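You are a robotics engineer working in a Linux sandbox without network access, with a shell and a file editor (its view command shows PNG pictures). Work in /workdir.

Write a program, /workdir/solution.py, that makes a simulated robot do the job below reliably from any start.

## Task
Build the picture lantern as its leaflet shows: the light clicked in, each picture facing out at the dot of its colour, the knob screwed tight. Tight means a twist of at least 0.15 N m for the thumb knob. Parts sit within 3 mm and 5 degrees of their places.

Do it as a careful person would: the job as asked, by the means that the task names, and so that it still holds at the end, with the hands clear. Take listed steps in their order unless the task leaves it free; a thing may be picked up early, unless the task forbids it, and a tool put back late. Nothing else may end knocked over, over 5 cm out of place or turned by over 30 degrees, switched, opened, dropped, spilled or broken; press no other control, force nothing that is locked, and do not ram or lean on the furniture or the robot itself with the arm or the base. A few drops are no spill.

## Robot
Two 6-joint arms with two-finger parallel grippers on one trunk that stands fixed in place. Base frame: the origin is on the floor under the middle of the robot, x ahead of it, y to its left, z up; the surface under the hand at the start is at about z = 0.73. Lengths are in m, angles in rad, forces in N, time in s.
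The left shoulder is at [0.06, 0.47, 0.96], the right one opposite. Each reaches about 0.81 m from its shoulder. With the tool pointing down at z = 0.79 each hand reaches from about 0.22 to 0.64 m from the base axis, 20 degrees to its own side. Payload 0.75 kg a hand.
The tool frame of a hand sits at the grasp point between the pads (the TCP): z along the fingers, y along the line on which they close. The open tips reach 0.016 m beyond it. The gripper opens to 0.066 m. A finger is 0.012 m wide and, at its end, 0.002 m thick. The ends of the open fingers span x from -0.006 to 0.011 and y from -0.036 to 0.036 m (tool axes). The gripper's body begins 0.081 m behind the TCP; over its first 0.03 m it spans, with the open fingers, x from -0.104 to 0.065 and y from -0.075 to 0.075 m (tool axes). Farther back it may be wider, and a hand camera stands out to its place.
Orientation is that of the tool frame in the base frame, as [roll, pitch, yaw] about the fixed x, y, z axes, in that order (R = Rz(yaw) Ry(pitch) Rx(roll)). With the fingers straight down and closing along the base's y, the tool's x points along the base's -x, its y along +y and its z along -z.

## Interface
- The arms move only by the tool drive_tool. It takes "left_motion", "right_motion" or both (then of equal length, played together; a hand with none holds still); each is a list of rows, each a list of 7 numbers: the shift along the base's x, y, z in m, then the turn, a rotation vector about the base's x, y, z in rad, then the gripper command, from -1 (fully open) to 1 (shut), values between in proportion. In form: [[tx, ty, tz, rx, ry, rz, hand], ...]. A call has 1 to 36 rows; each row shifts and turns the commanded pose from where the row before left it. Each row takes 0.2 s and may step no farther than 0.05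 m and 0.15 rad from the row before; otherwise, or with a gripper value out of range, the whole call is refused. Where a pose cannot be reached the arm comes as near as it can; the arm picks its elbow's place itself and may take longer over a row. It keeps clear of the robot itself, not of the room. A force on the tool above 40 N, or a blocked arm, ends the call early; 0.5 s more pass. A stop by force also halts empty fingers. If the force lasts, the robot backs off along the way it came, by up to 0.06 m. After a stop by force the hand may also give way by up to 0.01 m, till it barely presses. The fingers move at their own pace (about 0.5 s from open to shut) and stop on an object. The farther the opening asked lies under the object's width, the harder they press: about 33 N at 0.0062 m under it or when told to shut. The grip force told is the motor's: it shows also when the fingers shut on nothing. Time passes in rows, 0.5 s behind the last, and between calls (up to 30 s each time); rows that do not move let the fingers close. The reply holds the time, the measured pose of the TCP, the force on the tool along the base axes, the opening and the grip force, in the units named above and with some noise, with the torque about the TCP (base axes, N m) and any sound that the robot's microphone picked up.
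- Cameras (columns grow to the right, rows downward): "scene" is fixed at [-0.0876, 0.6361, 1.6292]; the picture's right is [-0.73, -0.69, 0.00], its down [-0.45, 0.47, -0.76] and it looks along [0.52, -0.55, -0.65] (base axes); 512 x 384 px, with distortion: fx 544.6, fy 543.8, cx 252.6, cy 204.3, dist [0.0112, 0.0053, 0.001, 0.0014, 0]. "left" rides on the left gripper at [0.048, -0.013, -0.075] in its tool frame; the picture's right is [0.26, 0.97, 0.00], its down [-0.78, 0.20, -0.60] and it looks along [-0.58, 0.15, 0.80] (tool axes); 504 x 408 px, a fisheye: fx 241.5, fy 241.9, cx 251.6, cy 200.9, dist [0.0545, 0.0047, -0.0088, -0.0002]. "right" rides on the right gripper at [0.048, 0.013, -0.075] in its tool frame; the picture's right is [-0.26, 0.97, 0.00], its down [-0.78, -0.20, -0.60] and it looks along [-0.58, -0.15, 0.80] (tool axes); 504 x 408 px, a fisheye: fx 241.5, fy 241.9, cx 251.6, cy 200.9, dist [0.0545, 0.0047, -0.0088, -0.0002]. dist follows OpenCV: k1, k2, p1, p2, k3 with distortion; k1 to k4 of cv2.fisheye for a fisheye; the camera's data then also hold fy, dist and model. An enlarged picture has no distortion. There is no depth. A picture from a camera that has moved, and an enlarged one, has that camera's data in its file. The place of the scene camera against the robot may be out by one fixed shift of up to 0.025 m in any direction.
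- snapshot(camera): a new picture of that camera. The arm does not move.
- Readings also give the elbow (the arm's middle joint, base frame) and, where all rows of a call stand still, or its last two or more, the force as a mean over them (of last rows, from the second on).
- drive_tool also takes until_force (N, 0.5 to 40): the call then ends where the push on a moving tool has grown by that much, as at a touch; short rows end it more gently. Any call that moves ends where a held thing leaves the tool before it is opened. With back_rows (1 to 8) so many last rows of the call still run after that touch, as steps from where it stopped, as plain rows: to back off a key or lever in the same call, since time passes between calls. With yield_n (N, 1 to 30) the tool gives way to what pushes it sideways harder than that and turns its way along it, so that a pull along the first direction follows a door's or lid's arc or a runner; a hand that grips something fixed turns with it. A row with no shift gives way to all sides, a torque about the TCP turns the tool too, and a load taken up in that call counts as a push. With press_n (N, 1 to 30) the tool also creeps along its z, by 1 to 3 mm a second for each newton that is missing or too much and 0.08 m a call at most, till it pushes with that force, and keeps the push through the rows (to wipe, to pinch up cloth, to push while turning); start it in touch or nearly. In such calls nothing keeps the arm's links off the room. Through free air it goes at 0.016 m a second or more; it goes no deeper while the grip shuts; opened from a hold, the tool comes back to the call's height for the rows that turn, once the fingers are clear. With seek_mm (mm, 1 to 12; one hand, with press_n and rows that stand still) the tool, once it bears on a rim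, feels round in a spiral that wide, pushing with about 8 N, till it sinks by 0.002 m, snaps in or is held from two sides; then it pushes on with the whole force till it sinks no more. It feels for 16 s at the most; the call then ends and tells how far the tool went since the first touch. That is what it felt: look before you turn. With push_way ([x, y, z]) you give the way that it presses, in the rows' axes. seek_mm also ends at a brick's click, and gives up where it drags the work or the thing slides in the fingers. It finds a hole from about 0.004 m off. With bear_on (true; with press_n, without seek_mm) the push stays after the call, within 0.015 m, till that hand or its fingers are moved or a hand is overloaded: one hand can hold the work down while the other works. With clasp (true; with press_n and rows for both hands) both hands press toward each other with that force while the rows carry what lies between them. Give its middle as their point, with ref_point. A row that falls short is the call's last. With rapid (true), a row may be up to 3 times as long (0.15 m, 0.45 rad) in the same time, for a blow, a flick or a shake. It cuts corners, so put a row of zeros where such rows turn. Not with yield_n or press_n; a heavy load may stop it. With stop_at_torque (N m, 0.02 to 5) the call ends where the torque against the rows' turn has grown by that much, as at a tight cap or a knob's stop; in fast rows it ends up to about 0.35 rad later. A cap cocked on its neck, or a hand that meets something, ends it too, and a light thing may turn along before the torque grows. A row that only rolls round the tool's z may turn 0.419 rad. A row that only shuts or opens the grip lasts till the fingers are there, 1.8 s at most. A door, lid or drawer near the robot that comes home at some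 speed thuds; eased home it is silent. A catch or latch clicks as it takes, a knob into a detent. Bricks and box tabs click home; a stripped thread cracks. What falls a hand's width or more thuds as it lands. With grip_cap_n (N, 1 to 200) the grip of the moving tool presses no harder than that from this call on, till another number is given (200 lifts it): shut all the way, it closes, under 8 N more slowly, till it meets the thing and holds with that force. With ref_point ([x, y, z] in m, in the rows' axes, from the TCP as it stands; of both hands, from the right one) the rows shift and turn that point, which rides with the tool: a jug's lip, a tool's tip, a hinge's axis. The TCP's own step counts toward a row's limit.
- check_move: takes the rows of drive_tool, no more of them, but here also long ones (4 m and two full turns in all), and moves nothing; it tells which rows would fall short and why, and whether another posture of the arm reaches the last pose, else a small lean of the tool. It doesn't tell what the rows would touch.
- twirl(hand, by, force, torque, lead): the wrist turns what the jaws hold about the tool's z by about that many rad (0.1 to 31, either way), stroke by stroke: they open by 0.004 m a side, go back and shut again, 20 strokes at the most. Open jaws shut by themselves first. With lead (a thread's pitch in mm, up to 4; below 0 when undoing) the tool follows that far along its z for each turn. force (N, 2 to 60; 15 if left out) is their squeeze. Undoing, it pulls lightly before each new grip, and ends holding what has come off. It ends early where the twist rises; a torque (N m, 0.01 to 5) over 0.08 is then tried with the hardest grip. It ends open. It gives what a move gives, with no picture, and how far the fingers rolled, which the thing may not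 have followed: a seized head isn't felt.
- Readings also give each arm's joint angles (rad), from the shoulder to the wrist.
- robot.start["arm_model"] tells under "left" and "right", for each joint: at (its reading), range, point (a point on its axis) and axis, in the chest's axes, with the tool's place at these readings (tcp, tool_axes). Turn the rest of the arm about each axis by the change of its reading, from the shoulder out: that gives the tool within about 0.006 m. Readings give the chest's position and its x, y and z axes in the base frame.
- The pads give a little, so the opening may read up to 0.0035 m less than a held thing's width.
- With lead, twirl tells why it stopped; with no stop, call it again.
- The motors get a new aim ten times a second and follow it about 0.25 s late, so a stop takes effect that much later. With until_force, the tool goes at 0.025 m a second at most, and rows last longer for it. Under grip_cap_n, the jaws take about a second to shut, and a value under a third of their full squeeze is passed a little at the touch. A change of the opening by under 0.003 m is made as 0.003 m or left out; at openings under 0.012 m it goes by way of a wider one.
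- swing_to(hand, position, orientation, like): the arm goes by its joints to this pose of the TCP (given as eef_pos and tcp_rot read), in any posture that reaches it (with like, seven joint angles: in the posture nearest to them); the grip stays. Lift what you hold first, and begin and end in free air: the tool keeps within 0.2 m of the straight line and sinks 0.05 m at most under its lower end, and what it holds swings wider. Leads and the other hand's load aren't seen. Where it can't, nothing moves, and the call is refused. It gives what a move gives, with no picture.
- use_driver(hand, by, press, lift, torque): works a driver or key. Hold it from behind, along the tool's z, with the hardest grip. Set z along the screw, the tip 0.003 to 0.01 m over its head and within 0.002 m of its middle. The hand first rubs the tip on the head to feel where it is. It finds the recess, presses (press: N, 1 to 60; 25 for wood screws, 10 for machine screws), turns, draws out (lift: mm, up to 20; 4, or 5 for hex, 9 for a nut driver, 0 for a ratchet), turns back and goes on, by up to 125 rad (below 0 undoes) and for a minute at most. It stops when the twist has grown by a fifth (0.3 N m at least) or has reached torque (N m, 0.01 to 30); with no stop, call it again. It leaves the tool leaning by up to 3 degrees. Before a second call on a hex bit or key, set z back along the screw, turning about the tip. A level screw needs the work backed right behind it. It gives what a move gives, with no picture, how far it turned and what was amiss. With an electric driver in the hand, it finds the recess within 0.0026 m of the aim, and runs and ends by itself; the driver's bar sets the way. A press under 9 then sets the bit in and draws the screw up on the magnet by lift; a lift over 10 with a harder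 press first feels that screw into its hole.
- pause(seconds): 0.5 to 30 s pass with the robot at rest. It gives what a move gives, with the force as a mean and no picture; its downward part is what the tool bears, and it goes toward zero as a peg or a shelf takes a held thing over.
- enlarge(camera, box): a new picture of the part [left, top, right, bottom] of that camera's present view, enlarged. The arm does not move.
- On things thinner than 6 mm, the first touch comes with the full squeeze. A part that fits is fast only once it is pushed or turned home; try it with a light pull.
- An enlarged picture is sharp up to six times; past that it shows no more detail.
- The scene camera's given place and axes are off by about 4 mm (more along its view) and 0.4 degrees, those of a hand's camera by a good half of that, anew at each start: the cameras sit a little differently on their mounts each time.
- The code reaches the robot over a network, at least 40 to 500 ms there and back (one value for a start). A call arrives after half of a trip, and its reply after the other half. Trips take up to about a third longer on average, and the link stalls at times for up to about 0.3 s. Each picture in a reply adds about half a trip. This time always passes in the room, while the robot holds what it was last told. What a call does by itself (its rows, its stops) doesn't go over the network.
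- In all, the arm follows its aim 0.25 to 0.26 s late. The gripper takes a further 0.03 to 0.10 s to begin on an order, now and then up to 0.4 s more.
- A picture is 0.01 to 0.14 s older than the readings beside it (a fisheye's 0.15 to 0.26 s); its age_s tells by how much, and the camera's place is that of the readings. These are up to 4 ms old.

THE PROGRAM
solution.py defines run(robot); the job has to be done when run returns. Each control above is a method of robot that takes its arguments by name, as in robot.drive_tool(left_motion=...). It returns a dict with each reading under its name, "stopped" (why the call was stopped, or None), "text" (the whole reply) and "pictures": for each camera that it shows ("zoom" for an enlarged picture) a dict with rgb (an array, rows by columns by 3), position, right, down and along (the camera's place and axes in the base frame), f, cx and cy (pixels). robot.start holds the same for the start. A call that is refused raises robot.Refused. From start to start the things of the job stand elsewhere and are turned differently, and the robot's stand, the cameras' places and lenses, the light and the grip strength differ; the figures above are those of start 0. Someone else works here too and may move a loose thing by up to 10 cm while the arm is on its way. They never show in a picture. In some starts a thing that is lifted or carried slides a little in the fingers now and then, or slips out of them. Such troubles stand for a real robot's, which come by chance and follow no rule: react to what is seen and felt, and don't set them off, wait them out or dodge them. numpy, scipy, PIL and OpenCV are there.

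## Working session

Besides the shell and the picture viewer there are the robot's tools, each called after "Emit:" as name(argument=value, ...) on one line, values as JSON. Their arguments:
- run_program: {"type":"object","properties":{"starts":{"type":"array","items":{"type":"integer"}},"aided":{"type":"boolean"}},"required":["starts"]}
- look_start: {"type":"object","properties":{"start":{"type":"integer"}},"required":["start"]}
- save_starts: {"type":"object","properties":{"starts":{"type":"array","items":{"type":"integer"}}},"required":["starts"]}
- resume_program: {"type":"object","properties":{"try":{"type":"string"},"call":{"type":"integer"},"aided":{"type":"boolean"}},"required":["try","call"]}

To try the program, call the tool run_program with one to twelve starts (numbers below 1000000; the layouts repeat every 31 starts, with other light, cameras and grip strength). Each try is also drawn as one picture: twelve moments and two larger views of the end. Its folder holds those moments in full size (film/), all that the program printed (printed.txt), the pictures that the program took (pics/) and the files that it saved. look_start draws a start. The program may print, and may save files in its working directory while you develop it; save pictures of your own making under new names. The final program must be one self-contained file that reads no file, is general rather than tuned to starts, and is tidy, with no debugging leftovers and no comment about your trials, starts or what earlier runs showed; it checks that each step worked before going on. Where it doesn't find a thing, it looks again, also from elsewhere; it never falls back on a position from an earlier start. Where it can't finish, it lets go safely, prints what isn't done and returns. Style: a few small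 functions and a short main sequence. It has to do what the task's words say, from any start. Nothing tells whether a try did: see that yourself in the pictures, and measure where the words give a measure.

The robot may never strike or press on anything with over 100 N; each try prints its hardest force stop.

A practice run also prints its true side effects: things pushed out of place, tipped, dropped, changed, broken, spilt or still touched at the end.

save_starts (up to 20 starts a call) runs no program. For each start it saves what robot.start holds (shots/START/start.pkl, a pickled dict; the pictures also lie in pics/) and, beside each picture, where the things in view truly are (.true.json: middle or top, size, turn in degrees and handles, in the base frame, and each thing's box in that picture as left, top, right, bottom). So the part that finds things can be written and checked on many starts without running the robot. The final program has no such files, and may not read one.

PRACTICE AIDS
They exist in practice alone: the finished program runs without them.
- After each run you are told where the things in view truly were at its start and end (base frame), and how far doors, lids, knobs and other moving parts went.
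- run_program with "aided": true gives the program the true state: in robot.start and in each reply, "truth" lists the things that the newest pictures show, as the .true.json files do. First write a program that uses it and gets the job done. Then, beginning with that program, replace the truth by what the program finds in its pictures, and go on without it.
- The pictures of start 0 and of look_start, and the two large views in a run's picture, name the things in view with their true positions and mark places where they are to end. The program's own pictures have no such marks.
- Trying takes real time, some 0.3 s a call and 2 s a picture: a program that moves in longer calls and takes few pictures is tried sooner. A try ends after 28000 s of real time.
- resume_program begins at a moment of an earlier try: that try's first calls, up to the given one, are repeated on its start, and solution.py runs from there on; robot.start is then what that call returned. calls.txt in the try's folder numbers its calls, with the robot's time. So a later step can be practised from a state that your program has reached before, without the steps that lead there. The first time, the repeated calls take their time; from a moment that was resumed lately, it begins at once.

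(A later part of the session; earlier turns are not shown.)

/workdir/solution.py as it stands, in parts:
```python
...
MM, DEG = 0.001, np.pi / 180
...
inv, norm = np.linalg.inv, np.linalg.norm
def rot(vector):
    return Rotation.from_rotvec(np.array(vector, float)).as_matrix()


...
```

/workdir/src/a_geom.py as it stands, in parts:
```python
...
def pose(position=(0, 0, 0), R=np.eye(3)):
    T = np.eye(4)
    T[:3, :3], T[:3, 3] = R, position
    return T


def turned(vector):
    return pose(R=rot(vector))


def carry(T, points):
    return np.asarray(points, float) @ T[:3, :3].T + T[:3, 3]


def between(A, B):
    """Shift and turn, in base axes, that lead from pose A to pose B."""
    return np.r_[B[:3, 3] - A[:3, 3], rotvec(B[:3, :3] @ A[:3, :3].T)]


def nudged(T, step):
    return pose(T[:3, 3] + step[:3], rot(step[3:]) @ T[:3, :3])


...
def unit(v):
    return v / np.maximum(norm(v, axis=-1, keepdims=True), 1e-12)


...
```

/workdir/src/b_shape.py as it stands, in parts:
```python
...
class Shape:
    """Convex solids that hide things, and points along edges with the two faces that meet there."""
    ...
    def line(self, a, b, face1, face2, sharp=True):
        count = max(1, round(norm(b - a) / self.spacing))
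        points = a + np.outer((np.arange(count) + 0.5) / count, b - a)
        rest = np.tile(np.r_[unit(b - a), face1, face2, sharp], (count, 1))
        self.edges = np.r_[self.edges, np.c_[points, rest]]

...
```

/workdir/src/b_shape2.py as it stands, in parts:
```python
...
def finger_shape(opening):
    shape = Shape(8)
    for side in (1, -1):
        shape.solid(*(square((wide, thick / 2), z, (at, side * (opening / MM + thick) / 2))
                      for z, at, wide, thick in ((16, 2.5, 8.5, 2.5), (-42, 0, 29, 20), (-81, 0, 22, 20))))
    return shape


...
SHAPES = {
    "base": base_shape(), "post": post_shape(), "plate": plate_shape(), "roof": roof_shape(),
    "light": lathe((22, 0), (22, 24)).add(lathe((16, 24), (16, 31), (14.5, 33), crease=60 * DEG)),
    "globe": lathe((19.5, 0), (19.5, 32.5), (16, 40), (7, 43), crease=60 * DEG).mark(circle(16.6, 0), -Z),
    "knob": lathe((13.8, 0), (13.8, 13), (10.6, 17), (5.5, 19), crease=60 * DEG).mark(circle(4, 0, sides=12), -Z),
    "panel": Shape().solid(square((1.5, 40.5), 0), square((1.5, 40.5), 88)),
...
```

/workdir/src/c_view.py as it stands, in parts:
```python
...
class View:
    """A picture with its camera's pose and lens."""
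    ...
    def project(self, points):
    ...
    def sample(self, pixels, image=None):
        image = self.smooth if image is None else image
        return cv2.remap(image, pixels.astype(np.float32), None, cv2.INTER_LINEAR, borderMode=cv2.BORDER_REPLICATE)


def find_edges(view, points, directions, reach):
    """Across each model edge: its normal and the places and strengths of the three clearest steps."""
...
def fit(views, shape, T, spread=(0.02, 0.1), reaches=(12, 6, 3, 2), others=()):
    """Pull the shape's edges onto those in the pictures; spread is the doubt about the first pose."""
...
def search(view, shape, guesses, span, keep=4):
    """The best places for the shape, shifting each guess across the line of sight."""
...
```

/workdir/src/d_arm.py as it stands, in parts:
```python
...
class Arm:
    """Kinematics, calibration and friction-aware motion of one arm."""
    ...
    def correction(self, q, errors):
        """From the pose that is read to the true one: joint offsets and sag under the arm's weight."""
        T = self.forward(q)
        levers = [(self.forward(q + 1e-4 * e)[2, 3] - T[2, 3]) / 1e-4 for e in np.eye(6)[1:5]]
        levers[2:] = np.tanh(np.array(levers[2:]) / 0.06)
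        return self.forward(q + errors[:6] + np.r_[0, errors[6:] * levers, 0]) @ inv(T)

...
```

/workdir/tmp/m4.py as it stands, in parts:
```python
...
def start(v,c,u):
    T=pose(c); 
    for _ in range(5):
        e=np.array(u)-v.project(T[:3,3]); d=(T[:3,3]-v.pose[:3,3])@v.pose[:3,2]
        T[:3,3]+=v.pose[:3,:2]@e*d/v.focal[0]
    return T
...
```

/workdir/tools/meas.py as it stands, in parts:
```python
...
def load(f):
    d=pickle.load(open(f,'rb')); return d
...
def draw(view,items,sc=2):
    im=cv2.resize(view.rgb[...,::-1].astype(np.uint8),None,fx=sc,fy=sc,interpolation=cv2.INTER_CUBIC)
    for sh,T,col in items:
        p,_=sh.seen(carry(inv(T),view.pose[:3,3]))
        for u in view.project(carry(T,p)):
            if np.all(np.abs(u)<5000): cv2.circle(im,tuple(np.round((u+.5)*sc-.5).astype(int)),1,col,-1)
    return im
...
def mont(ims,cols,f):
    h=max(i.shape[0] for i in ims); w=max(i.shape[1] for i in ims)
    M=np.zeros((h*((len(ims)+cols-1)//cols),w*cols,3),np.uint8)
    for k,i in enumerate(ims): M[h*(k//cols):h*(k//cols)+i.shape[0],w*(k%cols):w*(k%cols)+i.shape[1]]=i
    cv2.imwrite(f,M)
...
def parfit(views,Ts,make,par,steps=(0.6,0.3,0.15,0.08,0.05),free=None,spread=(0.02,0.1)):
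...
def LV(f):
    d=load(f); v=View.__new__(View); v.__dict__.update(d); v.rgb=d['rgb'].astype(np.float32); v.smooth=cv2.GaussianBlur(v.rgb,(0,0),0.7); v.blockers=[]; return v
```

View /workdir/tmp/m.png

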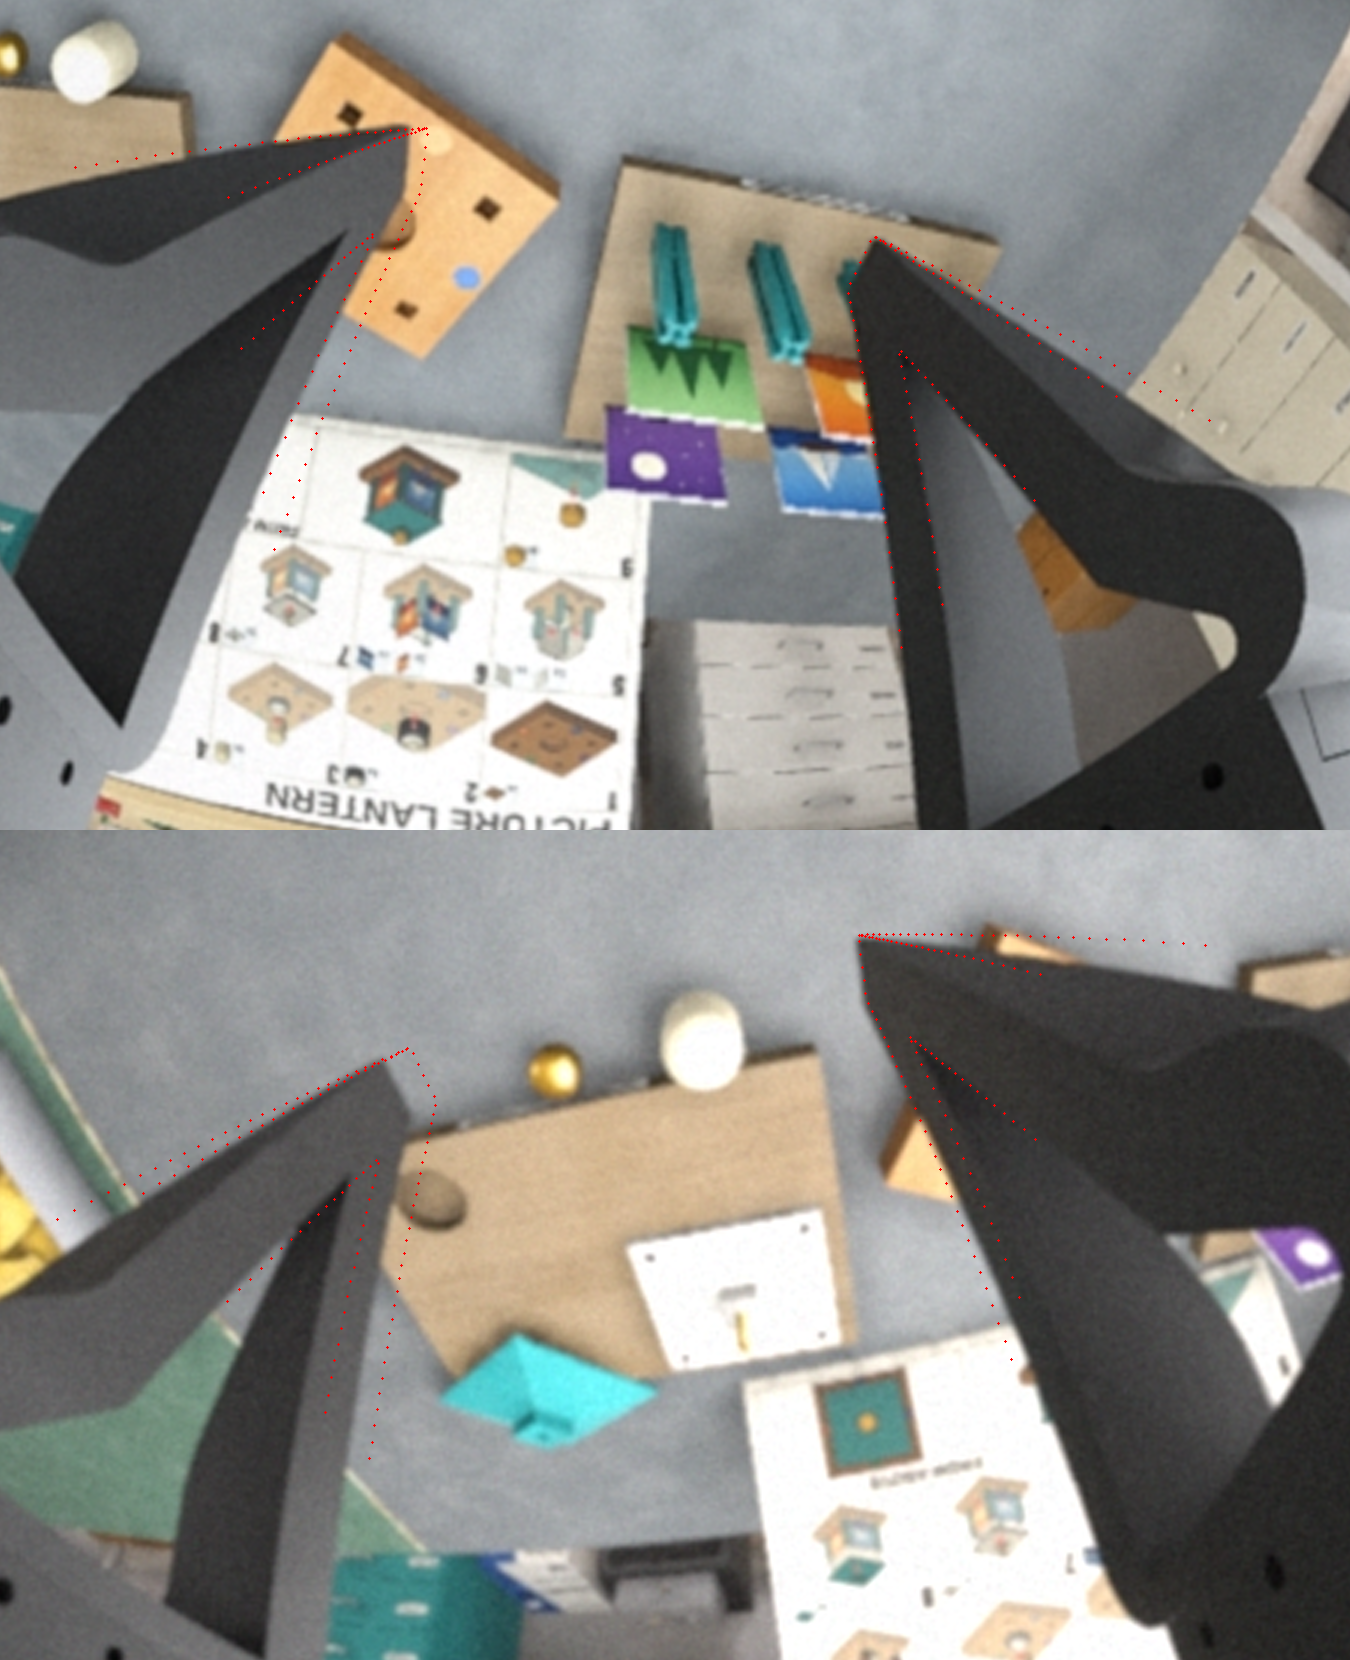

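```bash
cd /workdir; cat > tmp/a.py <<'E'
exec(open('/workdir/tools/meas.py').read())
def make(zt,xa,xb,xc,xd,yo,ca,cz,cb,cc):
    sh=Shape(1.5)
    for s in (1,-1):
        P=lambda x,z:np.array([x,s*yo,z])*MM
        for a,b in ((P(xa,zt),P(xb,zt)),(P(xa,zt),P(xc,-42)),(P(xb,zt),P(xd,-42)),(P(ca,cz),P(cb,-42)),(P(ca,cz),P(cc,-42))): sh.line(a,b,-s*Y,-s*Y)
    return sh
views=[];Ts=[]
for s in range(0,20):
    st=load(f'shots/{s}/start.pkl')
    for name in ('left','right'):
        views.append(View(st['pictures'][name])); Ts.append(pose(st[name+'_eef_pos'],Rotation.from_euler('xyz',st[name+'_tcp_rot']).as_matrix()))
par=dict(zt=16,xa=8.4,xb=-1.8,xc=26.5,xd=-13,yo=33,ca=4,cz=-7,cb=14,cc=-4)
rng=np.random.default_rng(0)
for it in range(2):
    sh=make(**par)
    F=[max((fit([v],sh,nudged(T,np.r_[rng.normal(size=3)*0.002,0,0,0]),spread=(0.004,0.02),reaches=(10,6,4,3)) for _ in range(10)),key=lambda f:f.quality) for v,T in zip(views,Ts)]
    print(np.array([f.quality for f in F]))
    par,T1=parfit(views,[f.pose for f in F],make,par,steps=(0.4,0.2,0.1),spread=(0.003,0.01),free=[k for k in par if k!='yo'])
    D=np.array([between(inv(T)@v.pose,inv(U)@v.pose) for T,U,v in zip(Ts,T1,views)])*1e3
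    print(D[0::2].mean(0),D[0::2].std(0)); print(D[1::2].mean(0),D[1::2].std(0))
print(D[:10])
sh=make(**par)
mont([draw(v,[(sh,T,(0,0,255))],2)[180:700,60:960] for v,T in list(zip(views,T1))[4:6]],2,'tmp/m.png')
E
time python tmp/a.py
```

```text
[0.73 0.89 0.86 0.87 0.88 0.86 0.86 0.88 0.7  0.86 0.89 0.85 0.87 0.9  0.83 0.88 0.84 0.85 0.86 0.89 0.92 0.88 0.83 0.9  0.87 0.91 0.87 0.86 0.87 0.9  0.91
 0.89 0.88 0.91 0.87 0.88 0.84 0.85 0.82 0.87]
{'zt': 16.7, 'xa': 8.4, 'xb': -1.8, 'xc': 26.5, 'xd': -12.5, 'yo': 33, 'ca': 3.7, 'cz': -5.3, 'cb': 13.7, 'cc': -3.8} 1.1043575795687641
[-1.52  2.69  0.   23.23  7.28 -1.64] [1.93 1.57 2.9  4.37 6.81 6.49]
[ -2.09  -2.36   0.55 -30.03   7.84   2.42] [1.82 1.31 2.47 4.84 4.88 3.94]
[0.71 0.92 0.9  0.9  0.8  0.67 0.92 0.91 0.72 0.9  0.93 0.89 0.92 0.95 0.88 0.91 0.89 0.87 0.91 0.92 0.94 0.91 0.87 0.92 0.92 0.95 0.9  0.91 0.89 0.94 0.94
 0.92 0.92 0.94 0.92 0.9  0.88 0.89 0.86 0.9 ]
{'zt': 16.8, 'xa': 8.4, 'xb': -1.8, 'xc': 26.5, 'xd': -12.5, 'yo': 33, 'ca': 3.7, 'cz': -5.4, 'cb': 13.6, 'cc': -3.8} 1.0944534003407536
[-1.41  2.76 -0.39 24.56  8.73 -0.01] [1.78 1.28 3.03 3.65 7.42 3.63]
[ -1.87  -2.54  -0.11 -29.51   8.33   0.82] [1.7  1.18 2.99 5.24 4.93 5.27]
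[[ -3.29   1.35   0.4   23.39 -10.06   0.77]
 [ -1.05  -1.18  -2.34 -29.19  11.89   7.65]
 [ -0.5    1.82  -1.68  27.     8.5   -2.85]
 [ -3.04  -1.18  -0.74 -33.82  14.56   6.19]
 [ -0.4    2.64  -3.91  22.12  11.93  -2.3 ]
 [ -0.84  -3.15  -7.84 -31.85  12.51 -16.47]
 [ -1.03   1.31   3.29  29.49  16.89   8.79]
 [ -0.35  -0.31  -3.43 -32.26   7.9    4.78]
 [ -1.69   2.71  -2.77  21.56  -0.49  -0.24]
 [  0.4   -2.48  -2.71 -31.03   5.29   1.91]]
real	0m34.257s
user	0m33.103s
sys	0m0.151s
```

View /workdir/tmp/m.png

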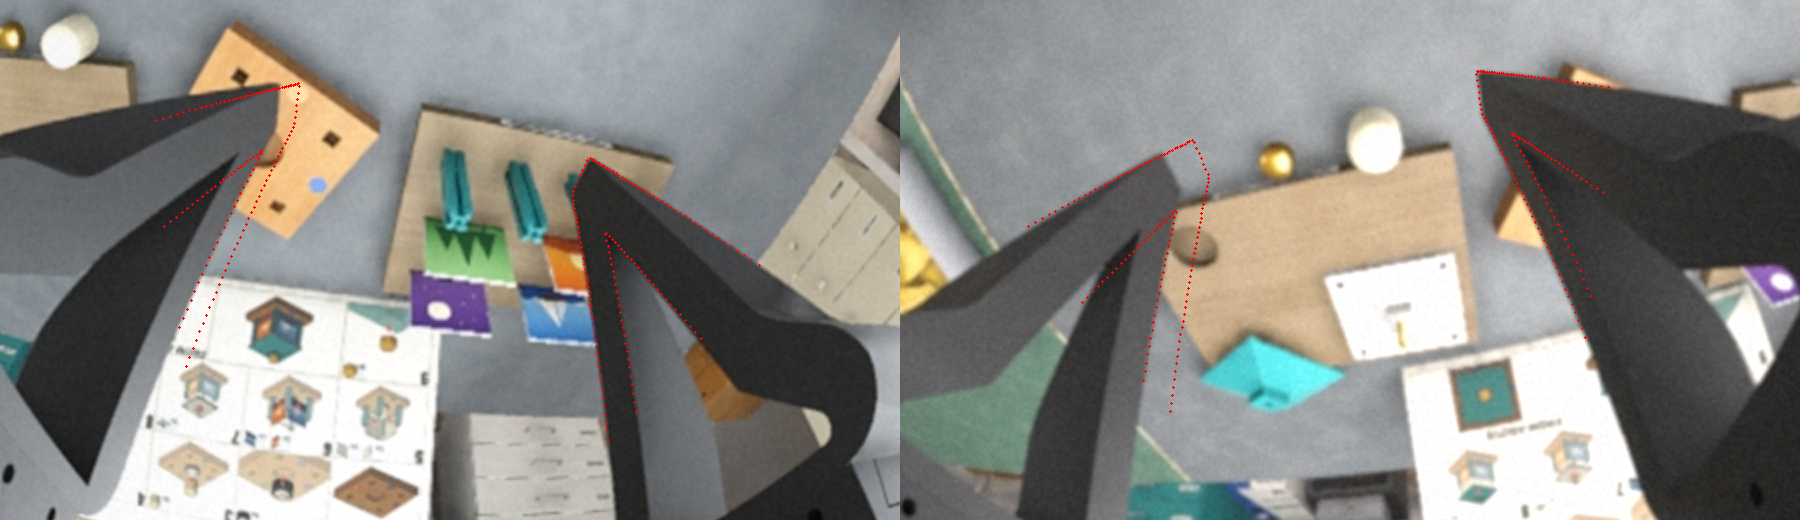

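```bash
cd /workdir; cat > tmp/a.py <<'E'
exec(open('/workdir/tools/meas.py').read())
def lines(p):
    zt,xa,xb,xc,xd,yo,yb,ca,cz,cb,cc=p; out=[]
    for s in (1,-1):
        P=lambda x,z:np.array([x,s*(yo+(yb-yo)*(16-z)/58),z])*MM
        out+=[(P(xa,zt),P(xb,zt)),(P(xa,zt),P(xc,-42)),(P(xb,zt),P(xd,-42)),(P(ca,cz),P(cb,-42)),(P(ca,cz),P(cc,-42))]
    return out
def make(p):
    sh=Shape(1.5)
    for a,b in lines(p): sh.line(a,b,-np.sign(a[1])*Y,-np.sign(a[1])*Y)
    return sh
def pts(p):
    t=np.linspace(.08,.92,10)[:,None]; L=lines(p)
    return np.concatenate([a+t*(b-a) for a,b in L]),np.concatenate([np.tile(unit(b-a),(10,1)) for a,b in L])
views=[];Ts=[]
for s in range(0,20):
    st=load(f'shots/{s}/start.pkl')
    for name in ('left','right'):
        views.append(View(st['pictures'][name])); Ts.append(pose(st[name+'_eef_pos'],Rotation.from_euler('xyz',st[name+'_tcp_rot']).as_matrix()))
p=np.array([16.5,8.4,-1.8,26.5,-12.5,33,35,3.7,-5.4,13.6,-3.8])
rng=np.random.default_rng(0)
for it in range(3):
    sh=make(p)
    F=[max((fit([v],sh,nudged(T,np.r_[rng.normal(size=3)*0.0025,0,0,0]),spread=(0.004,0.004),reaches=(10,6,4,3)) for _ in range(12)),key=lambda f:f.quality) for v,T in zip(views,Ts)]
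    obs=[]
    for v,f in zip(views,F):
        P,D=pts(p); ac,pl,st=find_edges(v,carry(f.pose,P),D@f.pose[:3,:3].T,3); g=pl-(v.project(carry(f.pose,P))*ac).sum(1,keepdims=True)
        w=(st/(st+.3))**2/(1+(g/1.5)**2)**2; k=np.arange(len(g)),w.argmax(1); obs.append((ac,pl[k],np.sqrt(w[k])))
    x0=np.r_[p,np.concatenate([between(np.eye(4),inv(T)@f.pose)*1e3 for T,f in zip(Ts,F)])]
    def res(x):
        P,_=pts(x[:11]); r=[]
        for i,(v,T,(ac,pl,w)) in enumerate(zip(views,Ts,obs)):
            d=x[11+6*i:17+6*i]; r+=[((v.project(carry(T@nudged(np.eye(4),d*1e-3),P))*ac).sum(1)-pl)*w/0.7,d/[2,2,2,3,3,3]]
        return np.concatenate(r)
    sp=np.zeros((106*40,251),bool); sp[:,:11]=1
    for i in range(40): sp[106*i:106*i+106,11+6*i:17+6*i]=1
    x=least_squares(res,x0,jac_sparsity=sp,loss='soft_l1',max_nfev=25).x; p=x[:11]; D=x[11:].reshape(-1,6)
    print(p,np.mean([f.quality for f in F]),np.sort([f.quality for f in F])[:4]); print(D[0::2].mean(0),D[0::2].std(0)); print(D[1::2].mean(0),D[1::2].std(0))
print(D[:8])
mont([draw(v,[(sh,f.pose,(0,0,255))],2)[180:700,60:960] for v,f in list(zip(views,F))[4:6]],2,'tmp/m.png')
E
time python tmp/a.py
```

```text
[ 16.77   9.21  -0.88  26.65 -14.65  32.63  35.52   4.08  -4.37  13.25  -5.69] 0.7579680678607155 [0.69 0.7  0.7  0.7 ]
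[-0.11 -1.29 -0.07  0.21 -0.7   0.29] [2.44 1.68 2.63 1.95 1.85 1.7 ]
[ 0.18  0.31 -0.09  1.37  0.39 -1.15] [1.9  1.59 2.34 1.82 1.04 1.6 ]
[ 14.01  10.35   0.57  26.4  -15.77  31.79  35.81   4.7   -5.48  12.84  -6.6 ] 0.8166734218029301 [0.65 0.68 0.73 0.77]
[-0.27 -1.23  0.08  0.43 -0.41  0.25] [2.3  1.71 2.51 1.56 1.   1.63]
[ 0.23  0.35 -0.22  1.74  0.34 -1.88] [1.92 1.59 2.43 1.86 0.79 1.94]
[ 10.12  11.87   2.17  26.47 -15.49  30.44  35.54   5.77  -7.19  12.98  -6.27] 0.8654476633006905 [0.72 0.79 0.81 0.82]
[-0.19 -1.35  0.22 -0.27 -0.33  1.53] [2.34 1.56 2.89 1.25 1.14 1.22]
[ 0.25  0.5  -0.3   1.55  0.24 -3.49] [1.9  1.55 2.45 1.59 0.66 2.43]
[[ 4.98 -2.15 -3.55 -2.3  -3.82  3.41]
 [-1.15 -0.39  2.27  1.78 -1.07 -5.65]
 [-1.36 -0.14  2.13 -0.22  0.38  1.93]
 [ 0.76 -0.7   0.42  1.67  0.97 -3.89]
 [ 0.65 -3.67 -1.55  1.04  0.32 -0.69]
 [ 3.09 -2.13 -4.2   0.39 -0.18 -3.52]
 [-1.05  1.05 -3.6   0.84 -0.47 -0.57]
 [-1.55 -1.64  3.47  2.09  0.19 -4.14]]
real	0m20.591s
user	0m19.997s
sys	0m0.170s
```

```bash
cd /workdir; cat > tmp/b.py <<'E'
exec(open('/workdir/tools/meas.py').read())
import glob,time
class R0: pass
def locate(view,shape,guesses,span,spread=(0.03,0.08)):
    c,px=search(view,shape,guesses,span)
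    return max((fit([view],shape,T,spread,reaches=(int(2*px)+4,6,3,2)) for T in c),key=lambda f:f.quality)
data={}
for s in (0,4,5,8,14,17):
    T,st=load(f'runs/008_start{s}/truth.pkl'); r=R0(); r.start=st
    b=T['lantern base']; B=pose([*b['centre'][:2],0.73],rot(b['yaw']*DEG*Z))
    for name in ('left','right'):
        a=Arm(r,name); obs=[]
        for f in sorted(glob.glob(f'runs/008_start{s}/{name}_c*.pkl')):
            v=LV(f); v.blockers=[(finger_shape(0.066),v.tool)]
            F=locate(v,SHAPES['base'],[B@turned(k*0.06*Z) for k in(-1,0,1)],0.045)
            if F.quality>0.6: obs.append((v,F))
            else: print('bad',f,F.quality)
        data[s,name]=(a,B,obs)
        print(s,name,np.array([F.quality for v,F in obs]))
for k in data:
    for v,F in data[k][2]: v.rgb=v.smooth=None
pickle.dump(data,open('tmp/cal2.pkl','wb'))
E
time python tmp/b.py
cat > tmp/c.py <<'E'
exec(open('/workdir/tools/meas.py').read())
class R0: pass
data=load('tmp/cal2.pkl')
for (s,name),(a,B,obs) in data.items():
    def res(x,full=False):
        r=[between(B,a.correction(v.angles,x[:10])@v.read@pose(x[16:19])@inv(v.read)@F.pose)-x[10:16] for v,F in obs]
        if full: return np.array(r)
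        return np.r_[(np.array(r)/[.001,.001,.001,.004,.004,.004]).ravel(),x/np.r_[[.012]*3,[.04]*3,.02,.02,.015,.015,.1,.1,.0005,.001,.001,.1,[.002]*3]]
    x=least_squares(res,np.zeros(19),x_scale=.01).x
    print(s,name,len(obs),(x[:10]*1e3).round(),(x[10:]*1e3).round(1),(res(x,True).std(0)*1e3).round(1))
E
python tmp/c.py
```

```text
0 left [0.88 0.84 0.93 0.94 0.96]
0 right [0.95 0.97 0.95 0.94 0.97 0.97 0.95 0.98]
4 left [0.97 0.98 0.95 0.95 0.95 0.99 0.98 0.97]
4 right [0.97 0.97 0.97 0.94 0.95 0.99 0.94 0.98]
5 left [0.91 0.97 0.93 0.95 0.91 0.98 0.99 0.9 ]
5 right [0.97 0.94 0.97 0.99 0.99]
8 left [0.96 0.95 0.91 0.97 0.96 0.96 0.99 0.88]
8 right [0.9  0.94 0.89 0.96 0.95]
14 left [0.97 0.95 0.93 0.99 0.94 0.98 0.99 0.93]
14 right [0.97 0.92 0.96 0.99 0.99 0.98]
17 left [0.97 0.96 0.94 0.91 0.94 0.97 0.97 0.98]
17 right [0.94 0.91 0.89 0.94 0.95 0.97]
0 left 5 [-0. -2.  6.  4. -0.  4.  1. -7. -1. -0.] [-3.3  2.5 -0.  -0.  -0.1 10.3 -0.7  3.3  3. ] [0.3 0.3 0.2 1.8 1.2 0.7]
0 right 8 [ -0.  -2.   3.  21. -31. -57.  -0.   3.  -3.  -5.] [ 2.9  4.1 -0.2  0.5 -0.4 14.4  1.1  0.5 -3. ] [0.4 0.3 0.2 1.6 1.6 1.1]
4 left 8 [ -0.   0.   5.  22. -43.  28.  -3.   2.  -0.  -2.] [ 7.9  3.6 -0.1 -0.6  0.1  0.1  1.7  2.5  1.8] [0.2 0.4 0.4 2.3 2.  1.1]
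4 right 8 [ -0.  -4.   8.  20. -11. -13.   4.  -4.   2.   0.] [-2.9  5.2 -0.2  0.1 -0.6  1.7  1.4  1.  -2.8] [0.3 0.2 0.4 2.4 4.6 2. ]
5 left 8 [-0.  1.  0. 32.  5. 14.  4. -2. -1.  2.] [ 4.2  7.  -0.1 -0.3 -0.   0.7  2.2  0.9 -2.1] [0.3 0.2 0.2 2.2 1.8 0.8]
5 right 5 [  0.  -2.   1.  20. -17. -64.   6.  -1.  -2.   1.] [ 2.   2.5 -0.  -0.1 -0.2 -5.6 -0.5 -1.4 -1.5] [0.2 0.3 0.2 2.5 1.7 1.4]
8 left 8 [ -0.  -1.   0.   3. -19.   3.  -0.   5.  -4.   2.] [ 5.6 -0.7 -0.1 -0.4 -0.2  5.3  2.5  0.7 -2.9] [0.3 0.6 0.4 2.1 1.1 1.4]
8 right 5 [  0.   3.  -0. -51.  21. -10.  -5.   5.  -3.  -1.] [  2.9 -12.3   0.1  -0.2   0.  -10.7   5.2  -1.4   1.8] [0.4 0.2 0.3 3.8 2.4 1.9]
14 left 8 [  0.  -4.   3. -66.  14. -40.  -4.   3.  -3.   5.] [-11.8 -12.8  -0.2  -0.   -0.7  -5.4  -1.3   0.6   0.7] [0.7 0.7 0.4 1.9 2.5 1.9]
14 right 6 [ -0.  -2.  -1.  25.  24. -15.   1.  -0.  -4.  -2.] [-7.3  4.   0.  -0.3 -0.2  3.9 -0.6 -0.   1. ] [0.4 0.3 0.5 2.4 3.3 0.9]
17 left 8 [  0.  -3.  -1. -15.  38. -43.   0.   4.  -2.  -2.] [-7.3 -2.1 -0.1  0.2 -0.6 -1.3 -2.   2.2 -0.7] [0.2 0.2 0.5 1.  2.3 0.7]
17 right 6 [  0.  -1.   3. -31.   2. -13.  -1.   1.  -2.   3.] [  3.6  -7.   -0.    0.   -0.2 -14.3   2.3   0.7   0.1] [0.2 0.2 0.2 2.4 0.9 1.5]
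real	0m9.380s
user	0m16.497s
sys	0m0.854s
```

```bash
cd /workdir; df -h . | tail -1; du -sh runs; ls runs/008_start0/pics | head -8; cat > tmp/c.py <<'E'
exec(open('/workdir/tools/meas.py').read())
ims=[]
for s in (0,17):
    T,st=load(f'runs/008_start{s}/truth.pkl')
    gx,gy=np.meshgrid(np.arange(0.9,0.0,-0.0015),np.arange(0.8,-0.7,-0.0015),indexing='ij')
    P=np.stack([gx,gy,np.full(gx.shape,.73)],-1)
    v=View(st['pictures']['scene'])
    row=[]
    for f in ('right_s0','left_s0'):
        v=LV(f'runs/008_start{s}/{f}.pkl'); row.append(v.sample(v.project(P),v.rgb))
    im=np.where((gy<0)[...,None],row[0],row[1])[...,::-1].astype(np.uint8).copy()
    for x in np.arange(0,0.9,0.1): cv2.line(im,(0,int((0.9-x)/.0015)),(1000,int((0.9-x)/.0015)),(0,0,255),1); cv2.putText(im,'%.1f'%x,(0,int((0.9-x)/.0015)),0,.5,(0,255,255))
    for y in np.arange(-.6,0.8,0.2): cv2.line(im,(int((0.8-y)/.0015),0),(int((0.8-y)/.0015),600),(0,0,255),1); cv2.putText(im,'%.1f'%y,(int((0.8-y)/.0015),12),0,.5,(0,255,255))
    ims.append(im)
mont(ims,2,'tmp/m.png')
E
python tmp/c.py
```

```text
/dev/vda        252G  2.0G   80G   3% /
549M	runs
000_left.json
000_left.png
000_right.json
000_right.png
000_scene.json
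000_scene.png
004_right.json
004_right.png
```

View /workdir/tmp/m.png

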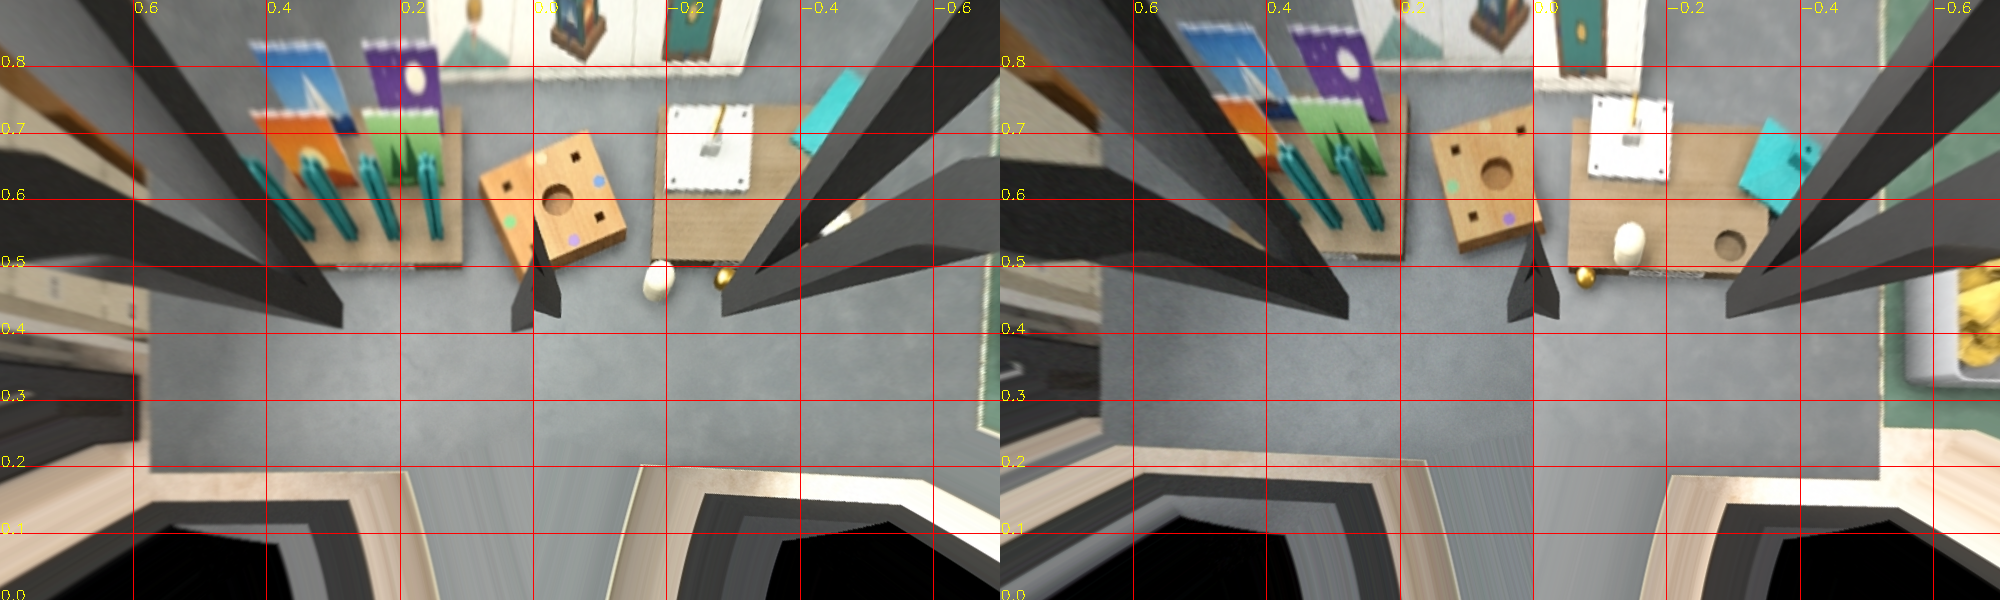

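View /workdir/runs/008_start17/film.png

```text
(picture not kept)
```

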